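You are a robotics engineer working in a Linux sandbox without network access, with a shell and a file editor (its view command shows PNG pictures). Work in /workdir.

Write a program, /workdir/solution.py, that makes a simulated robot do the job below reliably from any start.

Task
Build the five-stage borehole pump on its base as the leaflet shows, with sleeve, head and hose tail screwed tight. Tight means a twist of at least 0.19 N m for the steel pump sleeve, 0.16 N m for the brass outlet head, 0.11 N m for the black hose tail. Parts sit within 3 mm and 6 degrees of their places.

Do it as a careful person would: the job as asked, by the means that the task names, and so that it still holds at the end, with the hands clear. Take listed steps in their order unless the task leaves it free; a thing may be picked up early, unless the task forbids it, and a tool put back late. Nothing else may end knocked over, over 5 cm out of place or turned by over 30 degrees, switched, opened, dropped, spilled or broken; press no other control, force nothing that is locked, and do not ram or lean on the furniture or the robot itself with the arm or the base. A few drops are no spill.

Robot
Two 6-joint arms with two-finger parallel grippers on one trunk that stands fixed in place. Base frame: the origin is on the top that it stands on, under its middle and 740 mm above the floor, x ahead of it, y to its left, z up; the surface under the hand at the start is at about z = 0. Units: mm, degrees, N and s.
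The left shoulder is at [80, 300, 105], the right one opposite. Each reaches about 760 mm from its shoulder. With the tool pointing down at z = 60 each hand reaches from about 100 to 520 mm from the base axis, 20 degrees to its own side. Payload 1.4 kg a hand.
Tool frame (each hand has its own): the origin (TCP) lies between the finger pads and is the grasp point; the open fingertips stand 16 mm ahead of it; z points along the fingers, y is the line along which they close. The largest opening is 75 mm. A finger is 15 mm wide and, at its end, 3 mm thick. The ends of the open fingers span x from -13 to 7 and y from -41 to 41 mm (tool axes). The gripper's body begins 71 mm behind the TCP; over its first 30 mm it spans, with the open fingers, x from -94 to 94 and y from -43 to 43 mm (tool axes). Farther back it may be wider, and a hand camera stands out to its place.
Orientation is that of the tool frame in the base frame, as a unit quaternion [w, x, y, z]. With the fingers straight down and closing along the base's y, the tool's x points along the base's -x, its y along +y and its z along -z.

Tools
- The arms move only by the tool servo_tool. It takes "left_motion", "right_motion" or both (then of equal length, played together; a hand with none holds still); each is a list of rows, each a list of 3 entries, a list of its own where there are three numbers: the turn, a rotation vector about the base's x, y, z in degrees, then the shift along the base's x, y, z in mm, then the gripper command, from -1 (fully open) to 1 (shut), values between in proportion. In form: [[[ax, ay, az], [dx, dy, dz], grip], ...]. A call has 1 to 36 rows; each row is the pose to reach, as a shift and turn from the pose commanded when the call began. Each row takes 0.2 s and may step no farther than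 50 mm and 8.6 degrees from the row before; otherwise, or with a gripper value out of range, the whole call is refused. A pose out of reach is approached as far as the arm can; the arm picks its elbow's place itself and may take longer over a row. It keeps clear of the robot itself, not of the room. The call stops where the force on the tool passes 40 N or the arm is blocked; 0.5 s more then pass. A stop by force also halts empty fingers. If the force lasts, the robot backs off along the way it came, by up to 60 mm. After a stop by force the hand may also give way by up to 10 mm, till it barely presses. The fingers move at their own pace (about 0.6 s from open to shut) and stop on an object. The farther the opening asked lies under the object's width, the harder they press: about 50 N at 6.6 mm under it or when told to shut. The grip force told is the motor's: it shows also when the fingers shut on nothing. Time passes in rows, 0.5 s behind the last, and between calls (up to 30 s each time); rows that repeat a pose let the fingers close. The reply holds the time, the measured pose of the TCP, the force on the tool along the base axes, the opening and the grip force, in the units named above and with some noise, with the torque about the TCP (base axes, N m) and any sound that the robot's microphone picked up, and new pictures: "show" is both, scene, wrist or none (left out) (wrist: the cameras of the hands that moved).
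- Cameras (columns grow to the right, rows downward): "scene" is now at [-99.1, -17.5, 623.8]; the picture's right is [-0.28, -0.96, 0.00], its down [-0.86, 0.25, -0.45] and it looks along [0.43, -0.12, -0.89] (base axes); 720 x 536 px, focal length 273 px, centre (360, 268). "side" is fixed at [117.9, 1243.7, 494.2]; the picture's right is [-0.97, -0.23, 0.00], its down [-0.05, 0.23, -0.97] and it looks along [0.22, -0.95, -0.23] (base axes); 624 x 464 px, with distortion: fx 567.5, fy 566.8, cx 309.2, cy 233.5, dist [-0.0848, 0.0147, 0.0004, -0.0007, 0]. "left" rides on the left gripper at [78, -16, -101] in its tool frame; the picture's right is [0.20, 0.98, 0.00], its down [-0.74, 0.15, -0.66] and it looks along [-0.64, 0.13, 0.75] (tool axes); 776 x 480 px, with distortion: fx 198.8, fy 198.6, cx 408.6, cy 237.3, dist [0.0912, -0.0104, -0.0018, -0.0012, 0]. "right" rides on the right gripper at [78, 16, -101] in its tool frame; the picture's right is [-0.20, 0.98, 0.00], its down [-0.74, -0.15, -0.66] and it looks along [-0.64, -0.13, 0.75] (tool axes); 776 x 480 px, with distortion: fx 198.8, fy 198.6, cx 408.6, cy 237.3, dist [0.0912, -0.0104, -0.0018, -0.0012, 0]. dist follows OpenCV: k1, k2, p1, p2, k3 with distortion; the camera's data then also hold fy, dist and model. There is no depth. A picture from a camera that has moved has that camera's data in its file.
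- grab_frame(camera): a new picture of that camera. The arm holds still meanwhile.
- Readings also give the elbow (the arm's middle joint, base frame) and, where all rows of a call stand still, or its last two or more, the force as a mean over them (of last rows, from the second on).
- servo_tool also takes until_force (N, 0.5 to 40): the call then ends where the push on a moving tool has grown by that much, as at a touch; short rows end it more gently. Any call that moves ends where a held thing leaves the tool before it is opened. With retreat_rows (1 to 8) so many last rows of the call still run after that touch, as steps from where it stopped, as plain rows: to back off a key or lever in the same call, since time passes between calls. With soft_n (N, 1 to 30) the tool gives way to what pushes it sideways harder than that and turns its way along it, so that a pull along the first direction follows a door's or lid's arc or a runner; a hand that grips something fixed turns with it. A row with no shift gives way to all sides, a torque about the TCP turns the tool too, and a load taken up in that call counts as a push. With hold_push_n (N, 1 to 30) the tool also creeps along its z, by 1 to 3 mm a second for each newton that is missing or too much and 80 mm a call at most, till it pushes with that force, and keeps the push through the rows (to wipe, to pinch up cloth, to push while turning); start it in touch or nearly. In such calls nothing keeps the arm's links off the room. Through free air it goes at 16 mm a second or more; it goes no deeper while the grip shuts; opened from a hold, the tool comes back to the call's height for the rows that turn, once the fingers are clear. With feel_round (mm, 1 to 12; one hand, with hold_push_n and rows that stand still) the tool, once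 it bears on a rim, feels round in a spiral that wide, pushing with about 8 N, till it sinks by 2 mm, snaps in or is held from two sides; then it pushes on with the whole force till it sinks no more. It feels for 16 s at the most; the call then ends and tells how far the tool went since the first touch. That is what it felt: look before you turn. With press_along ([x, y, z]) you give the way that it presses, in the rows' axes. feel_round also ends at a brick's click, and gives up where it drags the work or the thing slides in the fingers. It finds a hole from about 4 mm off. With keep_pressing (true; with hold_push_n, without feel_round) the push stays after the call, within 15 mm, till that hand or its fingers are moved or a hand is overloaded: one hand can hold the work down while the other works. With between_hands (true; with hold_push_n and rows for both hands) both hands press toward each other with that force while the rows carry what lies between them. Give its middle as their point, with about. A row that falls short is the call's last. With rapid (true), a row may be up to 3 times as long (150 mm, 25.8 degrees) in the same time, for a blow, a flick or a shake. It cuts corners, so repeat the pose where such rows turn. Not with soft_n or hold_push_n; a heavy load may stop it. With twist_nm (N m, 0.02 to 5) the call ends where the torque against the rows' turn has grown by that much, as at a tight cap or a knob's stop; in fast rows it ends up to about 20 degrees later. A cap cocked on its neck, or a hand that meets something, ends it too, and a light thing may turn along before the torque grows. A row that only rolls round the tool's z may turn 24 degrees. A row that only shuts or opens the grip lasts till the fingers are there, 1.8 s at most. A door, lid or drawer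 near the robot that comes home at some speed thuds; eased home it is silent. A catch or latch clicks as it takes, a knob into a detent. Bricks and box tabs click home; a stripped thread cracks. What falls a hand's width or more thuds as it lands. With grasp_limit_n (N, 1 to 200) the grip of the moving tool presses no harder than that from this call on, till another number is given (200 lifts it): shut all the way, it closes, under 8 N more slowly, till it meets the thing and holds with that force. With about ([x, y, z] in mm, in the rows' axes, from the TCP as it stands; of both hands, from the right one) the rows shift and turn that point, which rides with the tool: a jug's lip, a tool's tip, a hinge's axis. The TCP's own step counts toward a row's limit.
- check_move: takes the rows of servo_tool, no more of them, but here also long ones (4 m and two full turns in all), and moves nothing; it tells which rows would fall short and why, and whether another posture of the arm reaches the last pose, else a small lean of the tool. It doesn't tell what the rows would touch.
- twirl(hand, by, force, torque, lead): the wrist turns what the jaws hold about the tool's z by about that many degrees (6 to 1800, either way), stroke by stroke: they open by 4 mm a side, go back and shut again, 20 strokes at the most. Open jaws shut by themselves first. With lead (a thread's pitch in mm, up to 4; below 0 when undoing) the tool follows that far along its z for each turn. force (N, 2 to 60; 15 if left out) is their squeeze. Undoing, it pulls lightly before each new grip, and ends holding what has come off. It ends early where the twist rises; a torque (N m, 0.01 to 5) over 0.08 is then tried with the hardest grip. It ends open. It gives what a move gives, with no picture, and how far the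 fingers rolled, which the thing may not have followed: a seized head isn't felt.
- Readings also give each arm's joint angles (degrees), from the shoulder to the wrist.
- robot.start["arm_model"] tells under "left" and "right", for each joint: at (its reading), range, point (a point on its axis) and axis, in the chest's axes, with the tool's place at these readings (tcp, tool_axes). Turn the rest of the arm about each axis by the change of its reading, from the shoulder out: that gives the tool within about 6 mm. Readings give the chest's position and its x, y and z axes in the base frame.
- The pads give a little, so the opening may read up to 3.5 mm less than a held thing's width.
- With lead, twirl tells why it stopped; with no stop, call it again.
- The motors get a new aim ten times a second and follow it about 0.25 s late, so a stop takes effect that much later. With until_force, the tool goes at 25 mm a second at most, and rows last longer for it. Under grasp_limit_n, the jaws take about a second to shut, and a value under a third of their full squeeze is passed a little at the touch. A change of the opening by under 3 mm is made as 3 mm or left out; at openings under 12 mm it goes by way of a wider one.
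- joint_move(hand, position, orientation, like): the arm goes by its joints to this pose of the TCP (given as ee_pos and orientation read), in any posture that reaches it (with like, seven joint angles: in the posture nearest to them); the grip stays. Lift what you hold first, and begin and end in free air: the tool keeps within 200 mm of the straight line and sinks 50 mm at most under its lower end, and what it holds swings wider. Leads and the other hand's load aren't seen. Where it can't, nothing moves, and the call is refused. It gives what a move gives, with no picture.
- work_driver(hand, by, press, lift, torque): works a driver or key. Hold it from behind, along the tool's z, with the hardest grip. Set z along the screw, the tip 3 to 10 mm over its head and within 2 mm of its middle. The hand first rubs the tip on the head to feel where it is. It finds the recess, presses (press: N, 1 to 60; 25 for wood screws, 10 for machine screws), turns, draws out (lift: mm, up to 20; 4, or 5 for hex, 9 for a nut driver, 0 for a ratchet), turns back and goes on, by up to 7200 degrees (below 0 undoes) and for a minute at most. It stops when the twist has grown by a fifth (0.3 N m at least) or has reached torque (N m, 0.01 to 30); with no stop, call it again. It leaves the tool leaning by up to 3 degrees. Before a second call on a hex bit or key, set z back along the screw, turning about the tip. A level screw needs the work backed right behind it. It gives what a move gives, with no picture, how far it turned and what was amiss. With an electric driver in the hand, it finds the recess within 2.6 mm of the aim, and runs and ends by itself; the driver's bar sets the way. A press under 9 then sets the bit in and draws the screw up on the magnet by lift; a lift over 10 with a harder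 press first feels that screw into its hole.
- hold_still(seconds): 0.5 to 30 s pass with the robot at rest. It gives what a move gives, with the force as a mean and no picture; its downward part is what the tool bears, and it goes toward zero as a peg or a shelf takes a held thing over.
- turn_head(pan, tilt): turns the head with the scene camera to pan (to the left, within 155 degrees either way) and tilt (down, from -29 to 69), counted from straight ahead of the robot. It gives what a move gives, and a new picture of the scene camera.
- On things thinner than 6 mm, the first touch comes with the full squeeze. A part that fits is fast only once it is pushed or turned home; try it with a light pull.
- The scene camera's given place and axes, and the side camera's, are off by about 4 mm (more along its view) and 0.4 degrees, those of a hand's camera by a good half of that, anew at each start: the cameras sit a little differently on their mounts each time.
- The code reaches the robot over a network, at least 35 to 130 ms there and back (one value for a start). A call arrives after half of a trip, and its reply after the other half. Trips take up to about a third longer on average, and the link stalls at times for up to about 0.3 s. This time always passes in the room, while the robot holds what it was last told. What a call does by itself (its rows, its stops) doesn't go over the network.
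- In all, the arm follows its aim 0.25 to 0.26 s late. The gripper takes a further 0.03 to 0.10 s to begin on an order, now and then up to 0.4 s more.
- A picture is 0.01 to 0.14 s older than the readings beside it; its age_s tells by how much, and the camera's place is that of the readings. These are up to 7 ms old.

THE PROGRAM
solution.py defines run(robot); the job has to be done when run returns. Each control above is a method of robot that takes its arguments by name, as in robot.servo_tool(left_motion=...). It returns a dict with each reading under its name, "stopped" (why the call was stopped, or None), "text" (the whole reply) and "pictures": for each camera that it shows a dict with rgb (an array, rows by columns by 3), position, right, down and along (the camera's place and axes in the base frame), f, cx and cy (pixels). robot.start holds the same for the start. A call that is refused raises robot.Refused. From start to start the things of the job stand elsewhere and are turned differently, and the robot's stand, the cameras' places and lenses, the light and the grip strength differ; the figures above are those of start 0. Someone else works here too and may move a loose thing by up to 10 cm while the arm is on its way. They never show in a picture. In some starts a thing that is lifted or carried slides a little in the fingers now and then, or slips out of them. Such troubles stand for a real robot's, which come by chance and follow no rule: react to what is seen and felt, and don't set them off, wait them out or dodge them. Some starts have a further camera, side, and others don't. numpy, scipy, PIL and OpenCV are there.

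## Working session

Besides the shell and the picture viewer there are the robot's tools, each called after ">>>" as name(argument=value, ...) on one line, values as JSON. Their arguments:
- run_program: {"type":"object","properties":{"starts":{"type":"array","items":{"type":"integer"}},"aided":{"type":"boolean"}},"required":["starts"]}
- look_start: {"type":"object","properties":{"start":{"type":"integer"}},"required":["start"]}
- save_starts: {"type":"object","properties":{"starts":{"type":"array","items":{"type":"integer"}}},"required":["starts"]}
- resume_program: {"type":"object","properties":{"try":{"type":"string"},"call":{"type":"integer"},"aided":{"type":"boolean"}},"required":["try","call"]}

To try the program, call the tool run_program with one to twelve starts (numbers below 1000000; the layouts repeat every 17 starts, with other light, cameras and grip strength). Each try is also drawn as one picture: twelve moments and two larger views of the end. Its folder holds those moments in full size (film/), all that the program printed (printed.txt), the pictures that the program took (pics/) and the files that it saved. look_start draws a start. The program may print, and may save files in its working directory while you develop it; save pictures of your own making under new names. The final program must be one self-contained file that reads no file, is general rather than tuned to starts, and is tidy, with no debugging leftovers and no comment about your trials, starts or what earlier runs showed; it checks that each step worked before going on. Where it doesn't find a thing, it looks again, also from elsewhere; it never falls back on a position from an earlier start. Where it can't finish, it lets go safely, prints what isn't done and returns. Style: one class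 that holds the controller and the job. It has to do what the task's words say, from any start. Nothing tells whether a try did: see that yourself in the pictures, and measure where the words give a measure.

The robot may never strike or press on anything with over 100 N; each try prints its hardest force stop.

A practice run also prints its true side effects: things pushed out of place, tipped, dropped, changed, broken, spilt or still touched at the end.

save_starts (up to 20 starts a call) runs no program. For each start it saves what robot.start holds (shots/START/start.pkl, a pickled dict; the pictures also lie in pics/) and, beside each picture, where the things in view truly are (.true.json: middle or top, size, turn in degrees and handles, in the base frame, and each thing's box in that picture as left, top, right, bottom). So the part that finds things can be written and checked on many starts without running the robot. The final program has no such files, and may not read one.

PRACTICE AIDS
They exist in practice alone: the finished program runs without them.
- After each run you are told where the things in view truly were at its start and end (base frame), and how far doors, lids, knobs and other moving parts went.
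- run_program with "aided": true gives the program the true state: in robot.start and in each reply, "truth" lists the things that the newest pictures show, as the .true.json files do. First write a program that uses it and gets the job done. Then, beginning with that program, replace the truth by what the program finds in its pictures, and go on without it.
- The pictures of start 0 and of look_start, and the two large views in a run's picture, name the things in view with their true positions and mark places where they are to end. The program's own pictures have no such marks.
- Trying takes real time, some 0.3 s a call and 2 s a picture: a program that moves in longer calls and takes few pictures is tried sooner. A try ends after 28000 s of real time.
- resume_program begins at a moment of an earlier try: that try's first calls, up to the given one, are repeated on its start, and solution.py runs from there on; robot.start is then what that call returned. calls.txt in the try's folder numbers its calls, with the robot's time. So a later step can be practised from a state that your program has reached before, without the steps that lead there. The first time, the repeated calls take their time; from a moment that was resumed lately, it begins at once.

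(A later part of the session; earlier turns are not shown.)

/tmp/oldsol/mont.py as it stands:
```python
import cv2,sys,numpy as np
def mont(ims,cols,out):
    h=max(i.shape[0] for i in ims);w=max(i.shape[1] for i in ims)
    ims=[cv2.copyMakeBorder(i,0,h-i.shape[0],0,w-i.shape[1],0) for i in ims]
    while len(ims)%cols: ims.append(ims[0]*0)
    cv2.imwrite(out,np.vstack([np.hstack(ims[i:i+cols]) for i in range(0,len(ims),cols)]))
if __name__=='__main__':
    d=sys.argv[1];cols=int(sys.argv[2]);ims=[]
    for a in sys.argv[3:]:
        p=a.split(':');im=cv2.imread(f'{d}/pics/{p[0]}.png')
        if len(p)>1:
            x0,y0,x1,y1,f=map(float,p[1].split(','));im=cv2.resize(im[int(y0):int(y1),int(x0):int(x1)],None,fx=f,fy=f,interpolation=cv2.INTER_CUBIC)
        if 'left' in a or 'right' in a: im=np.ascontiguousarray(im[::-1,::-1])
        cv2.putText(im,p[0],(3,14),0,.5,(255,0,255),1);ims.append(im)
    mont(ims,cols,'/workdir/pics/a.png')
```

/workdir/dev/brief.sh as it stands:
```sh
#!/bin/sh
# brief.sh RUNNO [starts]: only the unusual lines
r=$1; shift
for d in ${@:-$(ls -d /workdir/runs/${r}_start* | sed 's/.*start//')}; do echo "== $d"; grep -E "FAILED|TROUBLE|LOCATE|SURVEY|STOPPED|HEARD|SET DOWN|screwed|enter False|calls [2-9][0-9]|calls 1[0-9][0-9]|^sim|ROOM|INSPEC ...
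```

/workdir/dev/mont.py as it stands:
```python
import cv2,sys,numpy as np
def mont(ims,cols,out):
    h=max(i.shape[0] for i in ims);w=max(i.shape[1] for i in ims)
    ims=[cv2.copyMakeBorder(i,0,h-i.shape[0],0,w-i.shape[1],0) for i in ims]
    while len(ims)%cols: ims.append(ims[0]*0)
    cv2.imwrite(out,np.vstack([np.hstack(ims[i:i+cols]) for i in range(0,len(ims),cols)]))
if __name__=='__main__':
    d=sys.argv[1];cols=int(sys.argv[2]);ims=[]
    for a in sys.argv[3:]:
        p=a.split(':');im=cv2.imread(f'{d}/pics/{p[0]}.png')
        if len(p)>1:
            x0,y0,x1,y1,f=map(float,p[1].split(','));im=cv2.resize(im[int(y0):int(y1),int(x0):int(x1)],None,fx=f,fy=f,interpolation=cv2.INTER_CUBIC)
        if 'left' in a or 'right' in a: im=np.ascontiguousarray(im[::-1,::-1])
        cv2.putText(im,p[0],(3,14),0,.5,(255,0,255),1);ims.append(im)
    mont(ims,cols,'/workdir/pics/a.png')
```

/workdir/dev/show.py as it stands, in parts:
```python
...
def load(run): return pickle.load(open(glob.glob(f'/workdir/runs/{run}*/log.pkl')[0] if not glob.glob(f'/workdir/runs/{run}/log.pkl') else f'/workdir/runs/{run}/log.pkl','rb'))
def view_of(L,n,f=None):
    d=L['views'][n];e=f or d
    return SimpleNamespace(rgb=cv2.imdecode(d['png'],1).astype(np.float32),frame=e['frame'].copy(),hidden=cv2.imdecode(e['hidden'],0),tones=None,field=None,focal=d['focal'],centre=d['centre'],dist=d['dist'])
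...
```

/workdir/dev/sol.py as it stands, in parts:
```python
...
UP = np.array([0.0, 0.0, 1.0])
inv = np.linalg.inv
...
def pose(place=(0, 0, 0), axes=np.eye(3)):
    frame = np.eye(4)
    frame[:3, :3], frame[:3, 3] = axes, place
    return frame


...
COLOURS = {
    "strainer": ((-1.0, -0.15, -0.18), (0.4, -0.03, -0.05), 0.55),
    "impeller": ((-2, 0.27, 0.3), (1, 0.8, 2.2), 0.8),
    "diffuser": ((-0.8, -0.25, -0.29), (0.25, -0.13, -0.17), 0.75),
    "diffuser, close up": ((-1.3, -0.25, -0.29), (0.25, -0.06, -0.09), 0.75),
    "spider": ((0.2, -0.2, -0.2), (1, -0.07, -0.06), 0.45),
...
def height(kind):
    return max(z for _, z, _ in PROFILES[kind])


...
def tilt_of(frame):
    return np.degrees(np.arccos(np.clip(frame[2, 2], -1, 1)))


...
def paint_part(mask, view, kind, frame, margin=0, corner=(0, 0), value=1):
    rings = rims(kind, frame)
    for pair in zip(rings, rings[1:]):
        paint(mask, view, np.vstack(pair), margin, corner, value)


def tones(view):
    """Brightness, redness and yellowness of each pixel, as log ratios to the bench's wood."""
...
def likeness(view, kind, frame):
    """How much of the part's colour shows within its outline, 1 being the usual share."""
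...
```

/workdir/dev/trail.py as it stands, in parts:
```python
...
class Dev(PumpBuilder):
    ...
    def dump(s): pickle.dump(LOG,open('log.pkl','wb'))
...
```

```bash
cd /workdir/dev; sh brief.sh 043; for d in /workdir/runs/043_start*; do tail -2 $d/out.txt | head -1; done
```

```text
== 432
sim 1821 real 4049 cpu 534
== 433
[406 1009s] PICK FAILED 75.1 
[581 1387s]   INSPECT [-0.7 -0.1 -4.  -0.   1. ] 3.0 
[596 1433s]  SET DOWN head [ 420. -360.   19.] t0 b0 s2.00
[596 1433s] ===== 13 head  REVERSED
[659 1629s]   unscrewed r [-5.1 -2.2 91.7] tilt [2.4 0.2] F [ 2.8 -1.5 -2.6] o 59.7
[671 1673s]   draw_off True r [  0.5  -0.2 195.1] tilt [ 0.2 -0.1] F [-0.9  0.  -5.2] o 59.7
[678 1720s]  SET DOWN sleeve [ 330. -220.   30.] t90 b-55 s2.00
[678 1720s] ===== 11 spider DOUBT 
[683 1734s]   INSPECT [0.4 0.1 0.3 0.4 0.9] 3.0 
[967 2320s]  HAND SURVEY right 2
sim 2640 real 5469 cpu 693
== 434
[284 738s]   LOCATE diffuser [ 551. -345.   10.] t1 b-13 s0.43 None
[408 1049s]   enter True calls 20 rim 177.3 l [  1.    1.  167.1] tilt [-0.7 -0.2] F [1.5 0.1 1.8] o 52.2
[455 1179s]   INSPECT [ 0.   0.4 -0.6  0.3  1.4] 3.0 
[605 1458s]   enter True calls 24 rim 187.5 l [ -0.3  -0.5 184.5] tilt [1.  0.1] F [ 2.2  0.4 -1. ] o 59.0
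sim 1979 real 4537 cpu 649
== 435
[276 700s]   enter True calls 20 rim 116.7 l [  0.5  -0.1 108.8] tilt [-0.4  0.3] F [0.7 0.2 4.2] o 52.8
[380 962s]   LOCATE None None
[380 962s] PICK FAILED 74.5 
[479 1221s]   INSPECT [-0.1  0.1 -0.  -0.6  0.9] 3.0 
[586 1445s]   screwed sleeve left 2.994444444444444
[626 1509s]   INSPECT [-0.3 -0.4 -4.   0.4  1.1] 3.0 
[641 1549s]  SET DOWN head [400. 430.  19.] t0 b0 s2.00
[641 1549s] ===== 13 head  REVERSED
[711 1750s]   unscrewed l [-7.5  2.2 92.6] tilt [ 2.8 -0.8] F [ 2.8 -0.2 -2. ] o 59.8
[732 1818s]   draw_off True l [ -1.2   0.7 193.1] tilt [ 0.4 -0.3] F [-1.9  0.4 -4.7] o 59.5
[739 1848s]  SET DOWN sleeve [ 340. -110.   30.] t90 b4 s2.00
[739 1848s] ===== 11 spider DOUBT 
[745 1867s]   INSPECT [-0.1  0.3  0.9 -0.3  0.6] 3.0 
[877 2162s]   screwed sleeve left 2.994444444444444
[922 2216s]   enter True calls 24 rim 187.5 l [ -0.2   0.  184.3] tilt [0.9 0.1] F [ 0.6 -0.1 -1.7] o 59.1
sim 2749 real 6189 cpu 823
== 436
   STOPPED 40 stopped in row 4 (left hand): the held thing left the tool; the commanded pose is now the measured one
[40 112s] TROUBLE a part slipped out of the fingers
[46 137s]   LOCATE strainer [521. 105.  14.] t1 b167 s0.62 None
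   STOPPED 84 stopped in row 5 (left hand): the held thing left the tool; the commanded pose is now the measured one
[84 243s] TROUBLE a part slipped out of the fingers
[90 281s]   LOCATE impeller [439.  87.   9.] t1 b158 s0.78 None
[155 453s]   LOCATE impeller [163.  12.  10.] t1 b112 s0.80 None
[219 615s]   LOCATE impeller [275. 299.   8.] t1 b-95 s0.80 None
[279 767s]   LOCATE impeller [229. 151.  11.] t1 b-112 s0.79 None
[343 925s]   LOCATE impeller [596. 293.  10.] t1 b-158 s0.78 None
[386 1029s]  SET DOWN diffuser [ 400. -170.   10.] t0 b0 s2.00
   STOPPED 459 stopped in row 8 (left hand): the held thing left the tool; the commanded pose is now the measured one
[459 1209s] TROUBLE a part slipped out of the fingers
[465 1231s]   LOCATE sleeve [633. 309.  30.] t90 b101 s0.70 None
sim 2124 real 4593 cpu 675
== 437
[327 843s] GLIDE FAILED pick
[334 859s] GLIDE FAILED pick
[334 859s] PICK FAILED 75.0 
[601 1468s]   INSPECT [-0.9 -0.5 -4.1  0.3  2. ] 3.0 
[619 1517s]  SET DOWN head [ 400. -430.   19.] t0 b0 s2.00
[619 1517s] ===== 13 head  REVERSED
[680 1714s]   unscrewed r [-4.5 -0.5 89.5] tilt [ 2.1 -0.4] F [ 2.4 -0.6 -2.3] o 59.6
[695 1764s]   draw_off True r [ -1.5   1.1 193.3] tilt [ 0.4 -0.2] F [-1.9 -0.7 -4.9] o 59.3
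[702 1800s]  SET DOWN sleeve [350. 160.  30.] t90 b-2 s2.00
[702 1800s] ===== 11 spider DOUBT 
[708 1820s]   INSPECT [-0.  -0.2  0.7 -0.6 -0. ] 3.0 
sim 2728 real 5547 cpu 723
== 438
   STOPPED 44 stopped in row 6 (left hand): the held thing left the tool; the commanded pose is now the measured one
   HEARD 44 thud
[44 116s] TROUBLE a part slipped out of the fingers
[50 137s]   LOCATE strainer [599. 256.  11.] t1 b-159 s0.69 None
[407 977s]  SET DOWN diffuser [ 410. -200.   10.] t0 b0 s2.00
[608 1440s]   screwed sleeve right 2.994444444444444
sim 2036 real 4541 cpu 626
== 439
[476 1179s]   enter True calls 65 rim 177.3 l [ -1.2  -0.1 170.1] tilt [-0.7 -0.1] F [ 1.3 -0.2  0.5] o 52.5
sim 2116 real 4728 cpu 703
== 440
[37 113s]   LOCATE strainer [428. 153.  20.] t1 b-92 s0.48 None
[115 303s]   LOCATE diffuser [ 482. -395.   11.] t1 b25 s0.49 None
[178 462s]   LOCATE diffuser [ 533. -578.   15.] t1 b63 s0.50 None
[180 465s]   LOCATE diffuser [ 531. -578.   15.] t1 b42 s0.49 None
[238 609s]   LOCATE diffuser [ 241. -156.   10.] t1 b81 s0.50 None
[300 758s]   LOCATE diffuser [ 419. -586.   13.] t1 b39 s0.49 None
[341 859s]  SET DOWN impeller [190.  40.   9.] t0 b0 s2.00
[389 996s]  SET DOWN diffuser [190.  40.  10.] t0 b0 s2.00
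[393 1013s]   LOCATE diffuser [190.  46.  14.] t1 b-6 s0.49 None
[444 1156s]   LOCATE sleeve [453. -97.  34.] t89 b47 s0.50 None
[574 1453s]   screwed sleeve right 2.994444444444444
[609 1516s]   INSPECT [ 0.2  0.1 -4.   0.7  0.8] 3.0 
[623 1552s]  SET DOWN head [280. -10.  19.] t0 b0 s2.00
[623 1552s] ===== 13 head  REVERSED
[688 1749s]   unscrewed r [-4.5  1.2 95. ] tilt [ 1.9 -0.9] F [ 2.2 -0.3 -1.9] o 59.4
[703 1801s]   draw_off True r [ -1.4  -0.2 192.3] tilt [ 0.7 -0.2] F [-1.3  0.8 -4.6] o 59.4
[710 1838s]  SET DOWN sleeve [350. 130.  30.] t90 b-16 s2.00
[710 1838s] ===== 11 spider DOUBT 
[713 1850s]   INSPECT [-0.2 -0.   1.  -1.5  0.3] 3.0 
[753 1969s]   INSPECT [-0.1  0.4 -1.   1.5  1.2] 3.0 
[1036 2504s]   LOCATE None None
[1036 2504s] PICK FAILED 74.9 
[1040 2520s]   LOCATE None None
[1040 2520s] PICK FAILED 74.9 
[1044 2529s]  HAND SURVEY right 0
[1047 2536s]  HAND SURVEY right 0
[1050 2544s]  HAND SURVEY left 0
[1053 2552s]  HAND SURVEY left 0
[1056 2560s]  HAND SURVEY right 0
[1059 2567s]  HAND SURVEY left 0
[1062 2574s]  HAND SURVEY right 0
[1065 2582s]  HAND SURVEY left 0
[1068 2590s]  HAND SURVEY left 0
[1071 2596s]  HAND SURVEY right 0
[1072 2600s] TROUBLE it is nowhere to be seen
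[1074 2603s] ===== 15 tail DOUBT 
[1076 2608s]   INSPECT None None 
[1080 2624s]   LOCATE None None
[1080 2624s] PICK FAILED 74.9 
[1084 2636s]   LOCATE tail [ 338. -302.   24.] t0 b66 s0.49 None
sim 2894 real 6242 cpu 945
== 441
[428 1158s] GLIDE FAILED back_off
[428 1158s] GLIDE FAILED back_off
[428 1158s] GLIDE FAILED back_off
[428 1158s] GLIDE FAILED back_off
[573 1453s]   INSPECT [ 0.9  0.1 -4.1  0.4  0.8] 3.0 
[588 1496s]  SET DOWN head [ 400. -430.   19.] t0 b0 s2.00
[588 1496s] ===== 13 head  REVERSED
[652 1693s]   unscrewed r [-5.3 -0.1 94.4] tilt [ 2.1 -0.6] F [ 2.  -0.4 -2.4] o 59.4
[664 1738s]   draw_off True r [ -0.3   0.7 192.3] tilt [ 0.1 -0.1] F [-2.1  0.5 -5.1] o 59.4
[671 1777s]  SET DOWN sleeve [340.  70.  30.] t90 b-19 s2.00
[671 1777s] ===== 11 spider DOUBT 
[678 1798s]   INSPECT [ 0.5 -0.2  0.6  0.1  0.7] 3.0 
[952 2374s]  HAND SURVEY right 2
[955 2392s]   LOCATE None None
[955 2392s] PICK FAILED 74.6 
[959 2406s]  HAND SURVEY right 2
sim 2725 real 5621 cpu 787
== 442
[69 207s]   LOCATE None None
[69 207s] PICK FAILED 75.0 
sim 1938 real 4456 cpu 623
== 443
[338 870s]  SET DOWN impeller [220.   0.   9.] t0 b0 s2.00
sim 2007 real 4571 cpu 681
The pump is built.
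The pump is built.
The pump is built.
The pump is built.
The pump is built.
The pump is built.
The pump is built.
The pump is built.
The pump is built.
The pump is built.
The pump is built.
The pump is built.
```

```bash
cd /workdir/dev; sed -n '/===== 15 tail/,$p' ../runs/043_start440/out.txt | cut -c1-170 | head -60; echo; sed -n '/===== 14 valve/,/===== 15/p' ../runs/043_start435/out.txt | cut -c1-170; echo; grep -B6 -A6 "GLIDE FAILED pick" ../runs/043_start437/out.txt | cut -c1-170; cat show.py
```

```text
[1031 2487s v243 f464] ===== 15 tail  
[1034 2497s v244 f464]  pick r h44 c31 tail [ 336. -300.   23.] t0 b0 s1.52
[1036 2504s v245 f469]   LOCATE None None
[1036 2504s v245 f469] PICK FAILED 74.9 
[1038 2512s v246 f469]  pick r h44 c32 tail [ 336. -300.   23.] t0 b0 s1.54
[1040 2520s v247 f470]   LOCATE None None
[1040 2520s v247 f470] PICK FAILED 74.9 
[1044 2529s v249 f470]  HAND SURVEY right 0
[1047 2536s v250 f470]  HAND SURVEY right 0
[1050 2544s v251 f470]  HAND SURVEY left 0
[1053 2552s v252 f470]  HAND SURVEY left 0
[1056 2560s v253 f470]  HAND SURVEY right 0
[1059 2567s v254 f470]  HAND SURVEY left 0
[1062 2574s v255 f470]  HAND SURVEY right 0
[1065 2582s v256 f470]  HAND SURVEY left 0
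[1068 2590s v257 f470]  HAND SURVEY left 0
[1071 2596s v258 f470]  HAND SURVEY right 0
[1072 2600s v258 f470] TROUBLE it is nowhere to be seen
[1074 2603s v258 f470] ===== 15 tail DOUBT 
[1076 2608s v259 f475]   INSPECT None None 
[1076 2608s v259 f475] ===== 15 tail  
[1078 2615s v260 f475]  pick r h44 c33 tail [ 336. -300.   23.] t0 b0 s1.55
[1080 2624s v261 f476]   LOCATE None None
[1080 2624s v261 f476] PICK FAILED 74.9 
[1082 2630s v262 f476]  pick r h44 c35 tail [ 336. -300.   23.] t0 b0 s1.55
[1084 2636s v263 f481]   LOCATE tail [ 338. -302.   24.] t0 b66 s0.49 None
[1096 2660s v267 f487]    sight r [  1.4  -0.4 242.1] tilt [-1.9 -0. ] F [1.3 0.1 1.1] o 23.4 
[1100 2664s v269 f491]    sight r [ -0.1  -0.2 223.5] tilt [-0.2 -0.1] F [0.4 0.3 0.9] o 23.4 
[1103 2667s v271 f495]    sight r [ -0.2  -0.2 211.9] tilt [-0.1  0. ] F [2.2 0.  2.1] o 23.4 
[1103 2667s v271 f495]   enter True calls 6 rim 218.0 r [ -0.2  -0.2 211.9] tilt [-0.1  0. ] F [2.2 0.  2.1] o 23.4
[1107 2673s v273 f502]   inspect [ 0.1 -0.   1.1  0.1  0.1] 3.0 
[1107 2673s v273 f502] ===== 16 tighten  
[1118 2702s v274 f503]    stroke 100 tw 0.00 [ -0.4  -4.  210.7]
[1126 2719s v274 f503]    stroke 100 tw 0.11 [  0.   -1.4 209.4]
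[1134 2735s v274 f503]    stroke 100 tw 0.00 [ -0.7  -0.1 209.7]
[1142 2751s v274 f503]    stroke 100 tw 0.00 [ -0.2   0.1 210.5]
[1150 2767s v274 f503]    stroke 100 tw 0.00 [ -0.2  -0.5 208.3]
[1157 2782s v274 f503]    stroke 100 tw 0.00 [ -0.5   0.4 208.5]
[1166 2799s v274 f503]    stroke 100 tw 0.00 [ -0.8   0.8 208.6]
[1175 2816s v274 f503]    stroke 100 tw 0.00 [ -0.9   0.7 207.8]
[1184 2833s v274 f503]    stroke 100 tw 0.00 [ -1.6   1.1 206.5]
[1194 2851s v274 f503]    stroke 100 tw 0.00 [  0.1  -0.2 208. ]
[1204 2870s v274 f503]    stroke 80 tw 0.65 [ -1.4   0.4 206.8]
[1211 2881s v274 f503]    stroke 6 tw 0.58 [  0.5   0.9 208. ]
[1214 2886s v274 f503]   screwed tail right 3.016666666666666
The pump is built.
sim 2894 real 6242 cpu 945

[1035 2436s v260 f491] ===== 14 valve  
[1037 2440s v261 f491]  pick r h40 c37 valve [ 630. -150.   13.] t0 b0 s1.24
[1058 2476s v269 f503]   enter True calls 4 rim 218.0 r [ -0.9   0.9 206.6] tilt [-0.1 -0.3] F [ 2.  -0.1  1.8] o 10.5
[1063 2481s v271 f507]   inspect [-0.  -0.5  0.2  0.1 -0.5] 3.0 
[1063 2481s v271 f507] ===== 15 tail  

[295 748s v104 f171] ===== 8 diffuser  
[298 758s v105 f171]  pick l h42 c24 diffuser [ 222. -173.   10.] t0 b0 s1.69
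[317 808s v111 f180]   enter True calls 4 rim 135.7 l [  0.4  -0.6 126.6] tilt [-0.5  0.2] F [-0.4 -0.9  2.1] o 52.9
[321 812s v113 f188]   inspect [0.3 0.3 0.8 0.5 0.1] 3.0 
[321 812s v113 f188] ===== 9 impeller  
[324 828s v114 f188]  pick r h40 c40 impeller [ 71. 145.   9.] t0 b0 s1.61
[327 843s v115 f189] GLIDE FAILED pick
[334 859s v115 f189] GLIDE FAILED pick
[334 859s v115 f189] PICK FAILED 75.0 
[337 866s v116 f189]  pick r h40 c43 impeller [ 71. 145.   9.] t0 b0 s1.65
[362 930s v127 f209]   enter True calls 10 rim 177.3 r [ -0.3   0.7 165.9] tilt [-0.3  0. ] F [ 0.5 -0.8  0.5] o 16.1
[368 937s v129 f213]   inspect [-1.1 -0.1  0.3 -0.2 -1.3] 3.0 
[368 937s v129 f213] ===== 10 diffuser  
[371 949s v130 f213]  pick r h36 c27 diffuser [ 248. -364.   10.] t0 b0 s1.65
"""show.py RUN COLS SIZE item...   item: fN (find N overlay), vN[:span[:z]] (view N round the pump), wN (whole view)"""
import sys,pickle,glob,numpy as np,cv2
from sol import *
from mont import mont
np.set_printoptions(precision=2,suppress=True,linewidth=200)
def load(run): return pickle.load(open(glob.glob(f'/workdir/runs/{run}*/log.pkl')[0] if not glob.glob(f'/workdir/runs/{run}/log.pkl') else f'/workdir/runs/{run}/log.pkl','rb'))
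def view_of(L,n,f=None):
    d=L['views'][n];e=f or d
    return SimpleNamespace(rgb=cv2.imdecode(d['png'],1).astype(np.float32),frame=e['frame'].copy(),hidden=cv2.imdecode(e['hidden'],0),tones=None,field=None,focal=d['focal'],centre=d['centre'],dist=d['dist'])
def zoom(view,centre,span,size,pts=(),text='',mask=False):
    C=view.frame[:3,3];a=unit(np.array(centre)-C);r=unit(np.cross(a,UP));d=np.cross(a,r);D=norm(centre-C)
    g=(np.arange(size)-size/2)*span/size;px=project(view,centre+g[None,:,None]*r+g[:,None,None]*d)
    im=np.clip(255*(np.clip(sample(view.rgb,px),0,255)/255)**.8,0,255).astype(np.uint8)[...,::-1].copy()
    if mask: im[cv2.Canny((sample(view.hidden.astype(np.float32),px)>.5).astype(np.uint8)*255,50,100)>0]=(255,200,0)
    for k,p in enumerate(pts):
        q=p-C;z=q@a
        for u,v in zip(q@r/z*D*size/span+size/2,q@d/z*D*size/span+size/2): cv2.circle(im,(int(u*16),int(v*16)),14,[(0,255,0),(255,0,255),(255,255,0)][k%3],-1,cv2.LINE_AA,4)
    cv2.putText(im,text,(3,14),0,.5,(0,255,255),1)
    return im
def draw(L,it,size):
    p=it[1:].split(':');n=int(p[0])
    if it[0]=='f':
        f=L['finds'][n];v=view_of(L,f['view'],f);F=f['res'].frame;P=in_picture(v,edges(f['model'],v,F),F)[0]
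        A=apply(F,edges(f['model'],v,F)[:,:3]);c=(A.min(0)+A.max(0))/2
        return zoom(v,c,float(p[1]) if len(p)>1 else max(np.ptp(A,axis=0).max()*1.35,60),size,[P],f"{it} v{f['view']} {f['res'].score:.2f}",True)
    v=view_of(L,n);d=L['views'][n]
    if it[0]=='w':
        im=v.rgb[...,::-1].astype(np.uint8);im=im if d['cam']=='scene' else im[::-1,::-1]
        return cv2.resize(im,None,fx=size/480,fy=size/480)
    top=max(z+height(k) for k,z in d['built'])
    return zoom(v,d['base'][:3,3]+UP*(float(p[2]) if len(p)>2 else top),float(p[1]) if len(p)>1 else 90,size,(),it+' '+d['cam'])
if __name__=='__main__':
    L=load(sys.argv[1]);mont([draw(L,it,int(sys.argv[3])) for it in sys.argv[4:]],int(sys.argv[2]),'/workdir/pics/a.png')
```

View /workdir/runs/043_start440/film.png

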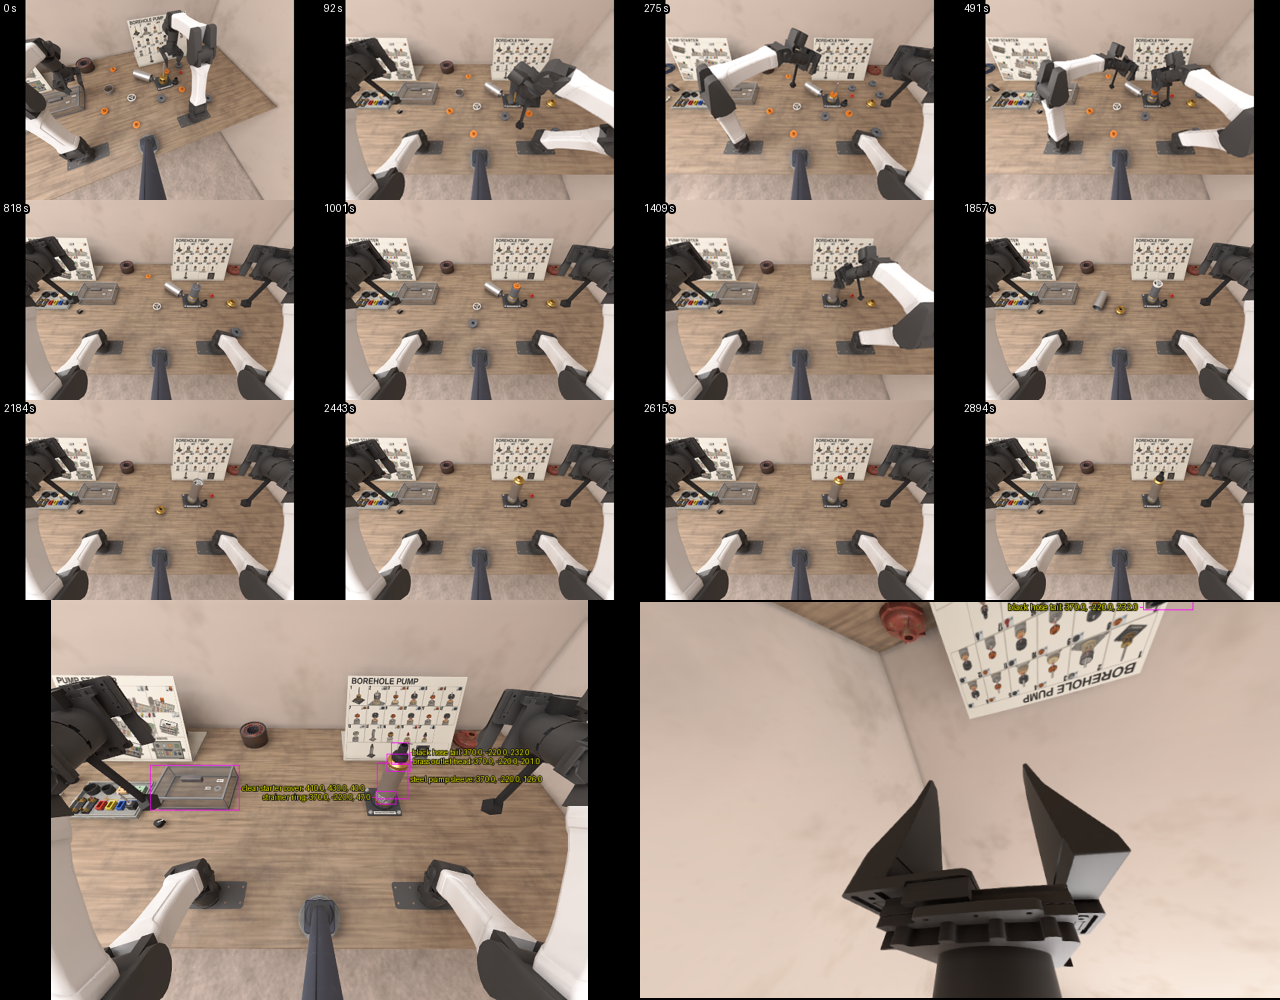

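```bash
cd /workdir/dev; OMP_NUM_THREADS=1 python3 show.py 043_start440 4 300 f465 f470 f476 f477 f481 f482 f483 f484; OMP_NUM_THREADS=1 python3 - <<'EOF'
from show import *
L=load('043_start440')
for n in range(465,484):
    f=L['finds'][n];v=view_of(L,f['view'],f);r=f['res']
    F=r.frame@inv(pose(UP*height('tail')/2))
    print(n,f['view'],round(r.score,2),r.frame[:3,3],round(tilt_of(r.frame)),round(float(likeness(v,'tail',F)),2))
EOF
```

```text
465 245 0.45 [ 336.68 -303.76   24.82] 0 0.17
466 245 0.45 [ 336.68 -303.76   24.82] 0 0.17
467 245 0.32 [ 327.22 -284.11   24.3 ] 90 0.37
468 245 0.31 [ 326.82 -284.61   24.51] 90 0.37
469 245 0.3 [ 339.57 -276.12   29.59] 180 0.22
470 247 0.51 [ 335.5  -303.15   24.87] 0 0.15
471 259 0.29 [ 367.58 -217.23  205.62] 2 0.0
472 259 0.47 [ 362.87 -211.96  219.47] 8 0.0
473 259 0.4 [ 352.93 -221.51  240.79] 21 0.0
474 259 0.3 [ 384.05 -208.99  256.83] 12 0.01
475 259 0.68 [ 367.07 -217.71  240.97] 0 0.0
476 261 0.52 [ 335.6  -303.61   25.89] 0 0.15
477 263 0.49 [ 337.69 -302.23   24.28] 0 0.71
478 263 0.49 [ 337.69 -302.23   24.28] 0 0.71
479 263 0.15 [ 336.63 -299.88   19.93] 90 0.69
480 263 0.22 [ 330.4  -292.45   24.64] 90 0.87
481 263 0.1 [ 331.51 -302.74   24.68] 180 0.73
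482 264 0.59 [1.04 0.14 8.61] 133 0.88
483 265 0.65 [0.71 0.15 8.03] 134 0.91
```

View /workdir/pics/a.png

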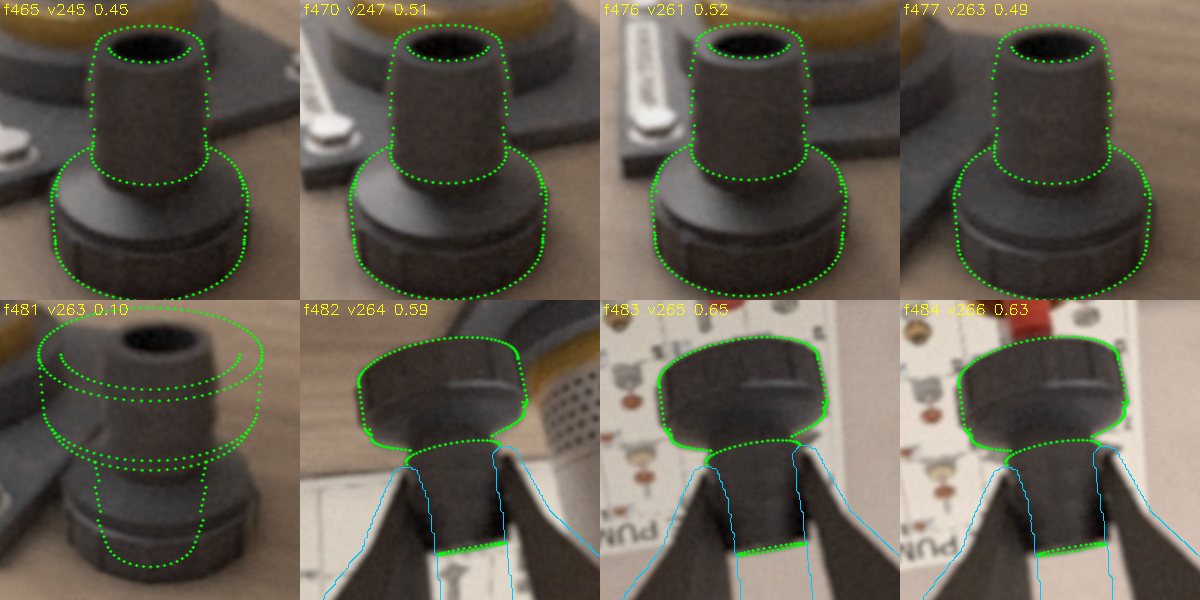

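```bash
cd /workdir/dev; cat > t89.py <<'EOF'
"""colour of parts in locate views, over runs"""
from show import *
import os
out=[]
for d in sorted(glob.glob('/workdir/runs/0'+sys.argv[1]+'_start*')):
    if not os.path.exists(d+'/log.pkl'): continue
    L=pickle.load(open(d+'/log.pkl','rb'));last=None
    for n,f in enumerate(L['finds']):
        m=f['model']
        if m.fixed is not None or len(m.shown)!=1: continue
        kind,z=m.shown[0]
        if abs(z+height(kind)/2)>1e-6 or f['slack'][2]!=2 or f['view']==last: continue
        last=f['view']
        v=view_of(L,f['view'],f);r=f['res'];F=r.frame@inv(pose(UP*height(kind)/2))
        inside=np.zeros_like(v.hidden);paint_part(inside,v,kind,F);inside=inside>v.hidden
        if inside.sum()<20: continue
        t=tones(v);log=np.log(v.rgb+8);wood=np.array([log[0,0].mean(),log[0,0,0]-log[0,0,1],log[0,0,1]-log[0,0,2]])-t[0,0]
        out.append((os.path.basename(d),n,f['view'],kind,r.score,float(likeness(v,kind,F)),np.percentile(t[inside],[25,50,75],axis=0),wood,t[inside][::7].copy()))
pickle.dump(out,open(f'col_{sys.argv[2]}.pkl','wb'))
EOF
(OMP_NUM_THREADS=1 python3 t89.py '4[03]' a &  OMP_NUM_THREADS=1 python3 t89.py '[34][26]' b; wait); python3 - <<'EOF'
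import pickle,numpy as np
np.set_printoptions(precision=2,suppress=True,linewidth=200)
o=pickle.load(open('/workdir/dev/col_a.pkl','rb'))+pickle.load(open('/workdir/dev/col_b.pkl','rb'))
for k in sorted({x[3] for x in o}):
    a=[x for x in o if x[3]==k and x[4]>0.42]
    print(k,len(a),'score',np.percentile([x[4] for x in a],[1,5,50]),'like',np.percentile([x[5] for x in a],[0,2,10,50]),'total',np.percentile([x[4]+.3*min(x[5],.8) for x in a],[0,2,10,50]))
for x in sorted([x for x in o if x[3]=='tail'],key=lambda x:x[5])[:16]: print(x[:3],round(x[4],2),round(x[5],2),x[6].T.ravel(),x[7])
print()
for x in sorted([x for x in o if x[4]+.3*min(x[5],.8)<.68],key=lambda x:x[4]+.3*min(x[5],.8)): print(x[:4],round(x[4],2),round(x[5],2),x[6][1],x[7])
EOF
```

```text
diffuser 327 score [0.47 0.53 0.64] like [0.21 0.67 1.04 1.29] total [0.67 0.73 0.8  0.88]
head 118 score [0.5  0.52 0.59] like [0.84 0.88 0.99 1.19] total [0.74 0.74 0.77 0.83]
impeller 338 score [0.68 0.71 0.78] like [0.49 0.68 0.96 1.18] total [0.83 0.92 0.97 1.02]
sleeve 99 score [0.53 0.56 0.65] like [0.14 0.96 1.22 1.42] total [0.74 0.77 0.82 0.89]
spider 70 score [0.83 0.85 0.9 ] like [0.51 0.52 0.63 1.4 ] total [1.   1.02 1.07 1.13]
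strainer 75 score [0.5  0.52 0.63] like [0.95 1.05 1.44 1.55] total [0.72 0.74 0.78 0.87]
tail 68 score [0.48 0.53 0.69] like [0.14 0.15 0.32 1.12] total [0.5  0.56 0.71 0.93]
valve 68 score [0.59 0.68 0.79] like [0.73 0.76 1.02 1.26] total [0.79 0.85 0.95 1.02]
('040_start408', 357, 199) 0.67 0.14 [-1.69 -1.44 -1.19 -0.02  0.02  0.05 -0.06 -0.02  0.03] [5.15 0.16 0.16]
('043_start440', 476, 261) 0.52 0.15 [-1.7  -1.43 -1.18 -0.02  0.02  0.06 -0.07 -0.02  0.02] [5.05 0.12 0.1 ]
('043_start440', 470, 247) 0.51 0.15 [-1.68 -1.44 -1.21 -0.02  0.02  0.05 -0.07 -0.02  0.02] [5.08 0.12 0.1 ]
('043_start440', 465, 245) 0.45 0.17 [-1.7  -1.46 -1.23 -0.02  0.03  0.06 -0.07 -0.02  0.02] [5.05 0.12 0.1 ]
('040_start406', 405, 249) 0.62 0.17 [-1.69 -1.46 -1.25 -0.02  0.02  0.05 -0.07 -0.02  0.01] [5.19 0.11 0.11]
('040_start406', 404, 248) 0.61 0.17 [-1.71 -1.48 -1.26 -0.02  0.02  0.05 -0.07 -0.03  0.01] [5.13 0.11 0.11]
('040_start403', 430, 258) 0.77 0.23 [-1.06 -0.92 -0.81 -0.26 -0.25 -0.21 -0.29 -0.28 -0.22] [4.8  0.19 0.2 ]
('042_start423', 416, 235) 0.56 0.36 [-1.53 -1.3  -1.08 -0.06 -0.02  0.01 -0.1  -0.08 -0.04] [5.01 0.13 0.12]
('042_start391', 335, 192) 0.68 0.41 [-1.55 -1.29 -1.06 -0.08 -0.03 -0.   -0.14 -0.07 -0.03] [4.83 0.11 0.17]
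('036_start389', 411, 243) 0.6 0.51 [-1.48 -1.23 -1.03 -0.07 -0.04 -0.   -0.15 -0.11 -0.07] [4.88 0.13 0.17]
('036_start389', 410, 242) 0.61 0.55 [-1.46 -1.23 -1.03 -0.08 -0.04 -0.01 -0.15 -0.1  -0.07] [4.91 0.13 0.17]
('043_start439', 382, 238) 0.65 0.58 [-1.56 -1.34 -1.16 -0.06 -0.03  0.01 -0.07 -0.07 -0.05] [5.18 0.08 0.07]
('043_start442', 321, 195) 0.71 0.59 [-1.59 -1.3  -1.06 -0.1  -0.04 -0.01 -0.11 -0.08 -0.07] [4.8  0.1  0.11]
('043_start440', 477, 263) 0.49 0.71 [-1.41 -1.25 -1.1  -0.07 -0.04 -0.   -0.14 -0.09 -0.07] [4.98 0.16 0.16]
('036_start388', 376, 205) 0.71 0.74 [-1.36 -1.17 -1.   -0.08 -0.05 -0.01 -0.13 -0.1  -0.09] [4.97 0.11 0.13]
('036_start386', 395, 248) 0.72 0.77 [-1.34 -1.18 -0.97 -0.09 -0.05 -0.01 -0.15 -0.12 -0.1 ] [4.84 0.13 0.15]

('043_start435', 281, 148, 'diffuser') 0.06 0.0 [-0.19  0.02  0.03] [4.83 0.14 0.15]
('043_start442', 45, 29, 'impeller') 0.07 0.0 [-0.16  0.03  0.03] [4.73 0.1  0.1 ]
('040_start408', 64, 41, 'diffuser') 0.08 0.01 [-0.17  0.01  0.01] [4.65 0.24 0.24]
('040_start407', 154, 85, 'diffuser') 0.1 0.0 [-0.08  0.01  0.02] [4.74 0.17 0.17]
('040_start401', 167, 95, 'diffuser') 0.1 0.01 [-0.09  0.    0.  ] [4.61 0.17 0.22]
('036_start384', 105, 51, 'impeller') 0.11 0.0 [-0.2   0.01  0.02] [4.7  0.19 0.17]
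('040_start406', 169, 105, 'diffuser') 0.16 0.0 [-0.2   0.03  0.01] [4.87 0.17 0.2 ]
('042_start397', 38, 31, 'impeller') 0.17 0.0 [-0.09  0.01  0.01] [4.71 0.26 0.23]
('040_start399', 56, 42, 'diffuser') 0.18 0.0 [-0.07  0.01  0.02] [4.71 0.2  0.19]
('040_start409', 167, 91, 'diffuser') 0.13 0.19 [-0.17 -0.    0.  ] [4.59 0.2  0.2 ]
('036_start383', 16, 17, 'strainer') 0.2 0.02 [-0.31  0.01  0.02] [4.93 0.16 0.12]
('036_start389', 281, 172, 'head') 0.14 0.35 [-0.24  0.02  0.01] [4.77 0.14 0.18]
('043_start441', 370, 221, 'valve') 0.27 0.0 [-0.6 -0.1 -0.1] [4.54 0.12 0.14]
('036_start379', 134, 81, 'impeller') 0.29 0.57 [-0.25  0.18  0.11] [4.93 0.18 0.18]
('043_start440', 465, 245, 'tail') 0.45 0.17 [-1.46  0.03 -0.02] [5.05 0.12 0.1 ]
('036_start382', 296, 170, 'sleeve') 0.28 0.77 [-0.07 -0.04 -0.05] [4.75 0.16 0.18]
('043_start440', 470, 247, 'tail') 0.51 0.15 [-1.44  0.02 -0.02] [5.08 0.12 0.1 ]
('043_start440', 476, 261, 'tail') 0.52 0.15 [-1.43  0.02 -0.02] [5.05 0.12 0.1 ]
('040_start406', 404, 248, 'tail') 0.61 0.17 [-1.48  0.02 -0.03] [5.13 0.11 0.11]
('040_start406', 405, 249, 'tail') 0.62 0.17 [-1.46  0.02 -0.02] [5.19 0.11 0.11]
('043_start434', 172, 102, 'diffuser') 0.43 1.22 [-0.6  -0.14 -0.19] [4.69 0.17 0.19]
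('042_start423', 416, 235, 'tail') 0.56 0.36 [-1.3  -0.02 -0.08] [5.01 0.13 0.12]
```

```bash
cd /workdir/dev; python3 - <<'EOF'
import pickle,numpy as np
np.set_printoptions(precision=2,suppress=True,linewidth=200)
o=pickle.load(open('/workdir/dev/col_a.pkl','rb'))+pickle.load(open('/workdir/dev/col_b.pkl','rb'))
def col(t,low,high):
    b=np.maximum(np.maximum(np.array(low)-t,t-np.array(high)),0)/[.1,.02,.02];return np.exp(-(b**2).sum(1))
W=((-0.6, -0.04, -0.04), (0.35, 0.04, 0.04))
for c in [((-1.8, -0.2, -0.25), (-0.55, -0.04, -0.08)),((-2.0, -0.26, -0.3), (-0.7, 0.06, 0.03)),((-2.0, -0.26, -0.3), (-0.8, 0.06, 0.03)),((-2.0, -0.26, -0.3), (-0.9, 0.06, 0.03))]:
    l=lambda x:(col(x[8],*c)*(1-.7*col(x[8],*W))).mean()/.75
    print(c,np.percentile([l(x) for x in o if x[3]=='tail'],[0,2,10,50]),'bare',np.round(sorted(l(x) for x in o if x[4]<.3)[-4:],2),'diff',np.percentile([l(x) for x in o if x[3]=='diffuser'],[50,90,100]))
print()
for k in ('diffuser','sleeve'):
  for x in sorted([x for x in o if x[3]==k and x[4]>.4],key=lambda x:x[5])[:6]: print(x[:4],round(x[4],2),round(x[5],2),x[6].T.ravel(),x[7])
EOF
cat > t90.py <<'EOF'
"""likeness of a tail on the pump, with and without one there"""
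from show import *
import os,sol
NEW=((-2.0, -0.26, -0.3), (-0.8, 0.06, 0.03),.75);OLD=COLOURS['tail']
res={0:[],1:[]}
for d in sorted(glob.glob('/workdir/runs/0'+sys.argv[1]+'_start*')):
    L=pickle.load(open(d+'/log.pkl','rb'));last=None
    for n,f in enumerate(L['finds']):
        m=f['model']
        if m.fixed is None and len(m.shown)==1 and m.shown[0] in(('valve',0),('tail',0),('head',0)) and len(m.hiding)==3:
            v=view_of(L,f['view'],f);k=m.shown[0][0];F=f['res'].frame@pose(UP*{'tail':0,'valve':4.5,'head':27}[k]);r=[]
            for c in OLD,NEW: COLOURS['tail']=c;r.append(float(likeness(v,'tail',F)))
            res[k=='tail'].append((round(r[1],2),round(r[0],2),os.path.basename(d),n))
print('without',len(res[0]),sorted(res[0])[-8:]);print('with',len(res[1]),sorted(res[1])[:8])
EOF
(OMP_NUM_THREADS=1 python3 t90.py '4[03]' &  OMP_NUM_THREADS=1 python3 t90.py '[34][26]'; wait)
```

```text
((-1.8, -0.2, -0.25), (-0.55, -0.04, -0.08)) [0.14 0.15 0.33 1.12] bare [0.   0.02 0.17 0.86] diff [0.41 0.86 1.  ]
((-2.0, -0.26, -0.3), (-0.7, 0.06, 0.03)) [0.85 0.91 1.04 1.21] bare [0.01 0.02 0.17 0.63] diff [0.21 0.85 0.94]
((-2.0, -0.26, -0.3), (-0.8, 0.06, 0.03)) [0.81 0.83 0.92 1.12] bare [0.   0.01 0.13 0.25] diff [0.13 0.75 0.85]
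((-2.0, -0.26, -0.3), (-0.9, 0.06, 0.03)) [0.52 0.54 0.7  0.96] bare [0.   0.   0.05 0.1 ] diff [0.08 0.64 0.77]

('040_start403', 220, 133, 'diffuser') 0.72 0.21 [-0.42 -0.29 -0.22 -0.3  -0.29 -0.27 -0.33 -0.31 -0.3 ] [4.8  0.19 0.2 ]
('040_start403', 105, 67, 'diffuser') 0.74 0.27 [-0.49 -0.31 -0.2  -0.3  -0.29 -0.27 -0.33 -0.31 -0.29] [4.8  0.19 0.2 ]
('036_start379', 65, 42, 'diffuser') 0.74 0.58 [-1.08 -0.96 -0.56 -0.09 -0.05 -0.01 -0.11 -0.08 -0.03] [5.14 0.14 0.12]
('042_start396', 70, 46, 'diffuser') 0.65 0.62 [-1.04 -0.9  -0.53 -0.09 -0.05 -0.02 -0.11 -0.08 -0.05] [5.13 0.11 0.13]
('042_start396', 71, 47, 'diffuser') 0.68 0.63 [-1.04 -0.88 -0.52 -0.09 -0.06 -0.02 -0.11 -0.08 -0.05] [5.22 0.11 0.14]
('036_start379', 64, 41, 'diffuser') 0.78 0.63 [-1.13 -0.92 -0.55 -0.09 -0.06 -0.02 -0.11 -0.09 -0.04] [5.24 0.13 0.11]
('042_start396', 291, 177, 'sleeve') 0.72 0.14 [-0.27 -0.23 -0.18 -0.01  0.01  0.03 -0.02  0.01  0.02] [4.87 0.13 0.17]
('036_start379', 318, 189, 'sleeve') 0.65 0.9 [-0.07 -0.02  0.01 -0.06 -0.03 -0.02 -0.09 -0.07 -0.06] [4.93 0.19 0.22]
('036_start379', 319, 190, 'sleeve') 0.63 0.97 [-0.06 -0.01  0.02 -0.06 -0.03 -0.02 -0.09 -0.07 -0.06] [4.9  0.19 0.22]
('042_start395', 264, 158, 'sleeve') 0.66 0.99 [-0.12 -0.08 -0.06 -0.07 -0.05 -0.02 -0.08 -0.07 -0.04] [4.71 0.18 0.2 ]
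('036_start378', 306, 176, 'sleeve') 0.73 1.01 [-0.08 -0.05 -0.03 -0.06 -0.04 -0.01 -0.09 -0.08 -0.05] [4.87 0.17 0.15]
('036_start378', 307, 177, 'sleeve') 0.75 1.05 [-0.07 -0.04 -0.01 -0.07 -0.05 -0.02 -0.1  -0.09 -0.06] [4.9  0.17 0.15]
without 146 [(0.0, 0.02, '042_start392', 367), (0.0, 0.02, '042_start423', 410), (0.01, 0.0, '042_start418', 492), (0.01, 0.01, '036_start379', 484), (0.01, 0.01, '042_start397', 305), (0.01, 0.01, '042_start420', 277), (0.01, 0.01, '042_start420', 390), (0.01, 0.04, '042_start392', 344)]
with 46 [(0.52, 1.04, '036_start378', 388), (0.69, 1.06, '042_start395', 344), (0.75, 1.06, '036_start379', 512), (0.81, 1.08, '036_start388', 397), (0.82, 1.08, '036_start389', 428), (0.84, 1.11, '042_start424', 437), (0.86, 1.09, '042_start396', 385), (0.9, 1.11, '042_start423', 440)]
without 159 [(0.0, 0.02, '040_start406', 400), (0.01, 0.0, '043_start435', 504), (0.01, 0.03, '040_start399', 281), (0.02, 0.0, '040_start401', 400), (0.04, 0.01, '040_start401', 465), (0.05, 0.0, '040_start401', 441), (0.05, 0.0, '040_start401', 473), (0.05, 0.0, '040_start401', 481)]
with 50 [(0.0, 0.0, '043_start440', 471), (0.67, 1.06, '040_start407', 434), (0.74, 1.1, '040_start403', 451), (0.75, 1.05, '040_start401', 421), (0.78, 1.07, '040_start406', 422), (0.78, 1.09, '043_start443', 416), (0.84, 0.23, '040_start403', 449), (0.84, 1.09, '043_start440', 501)]
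```

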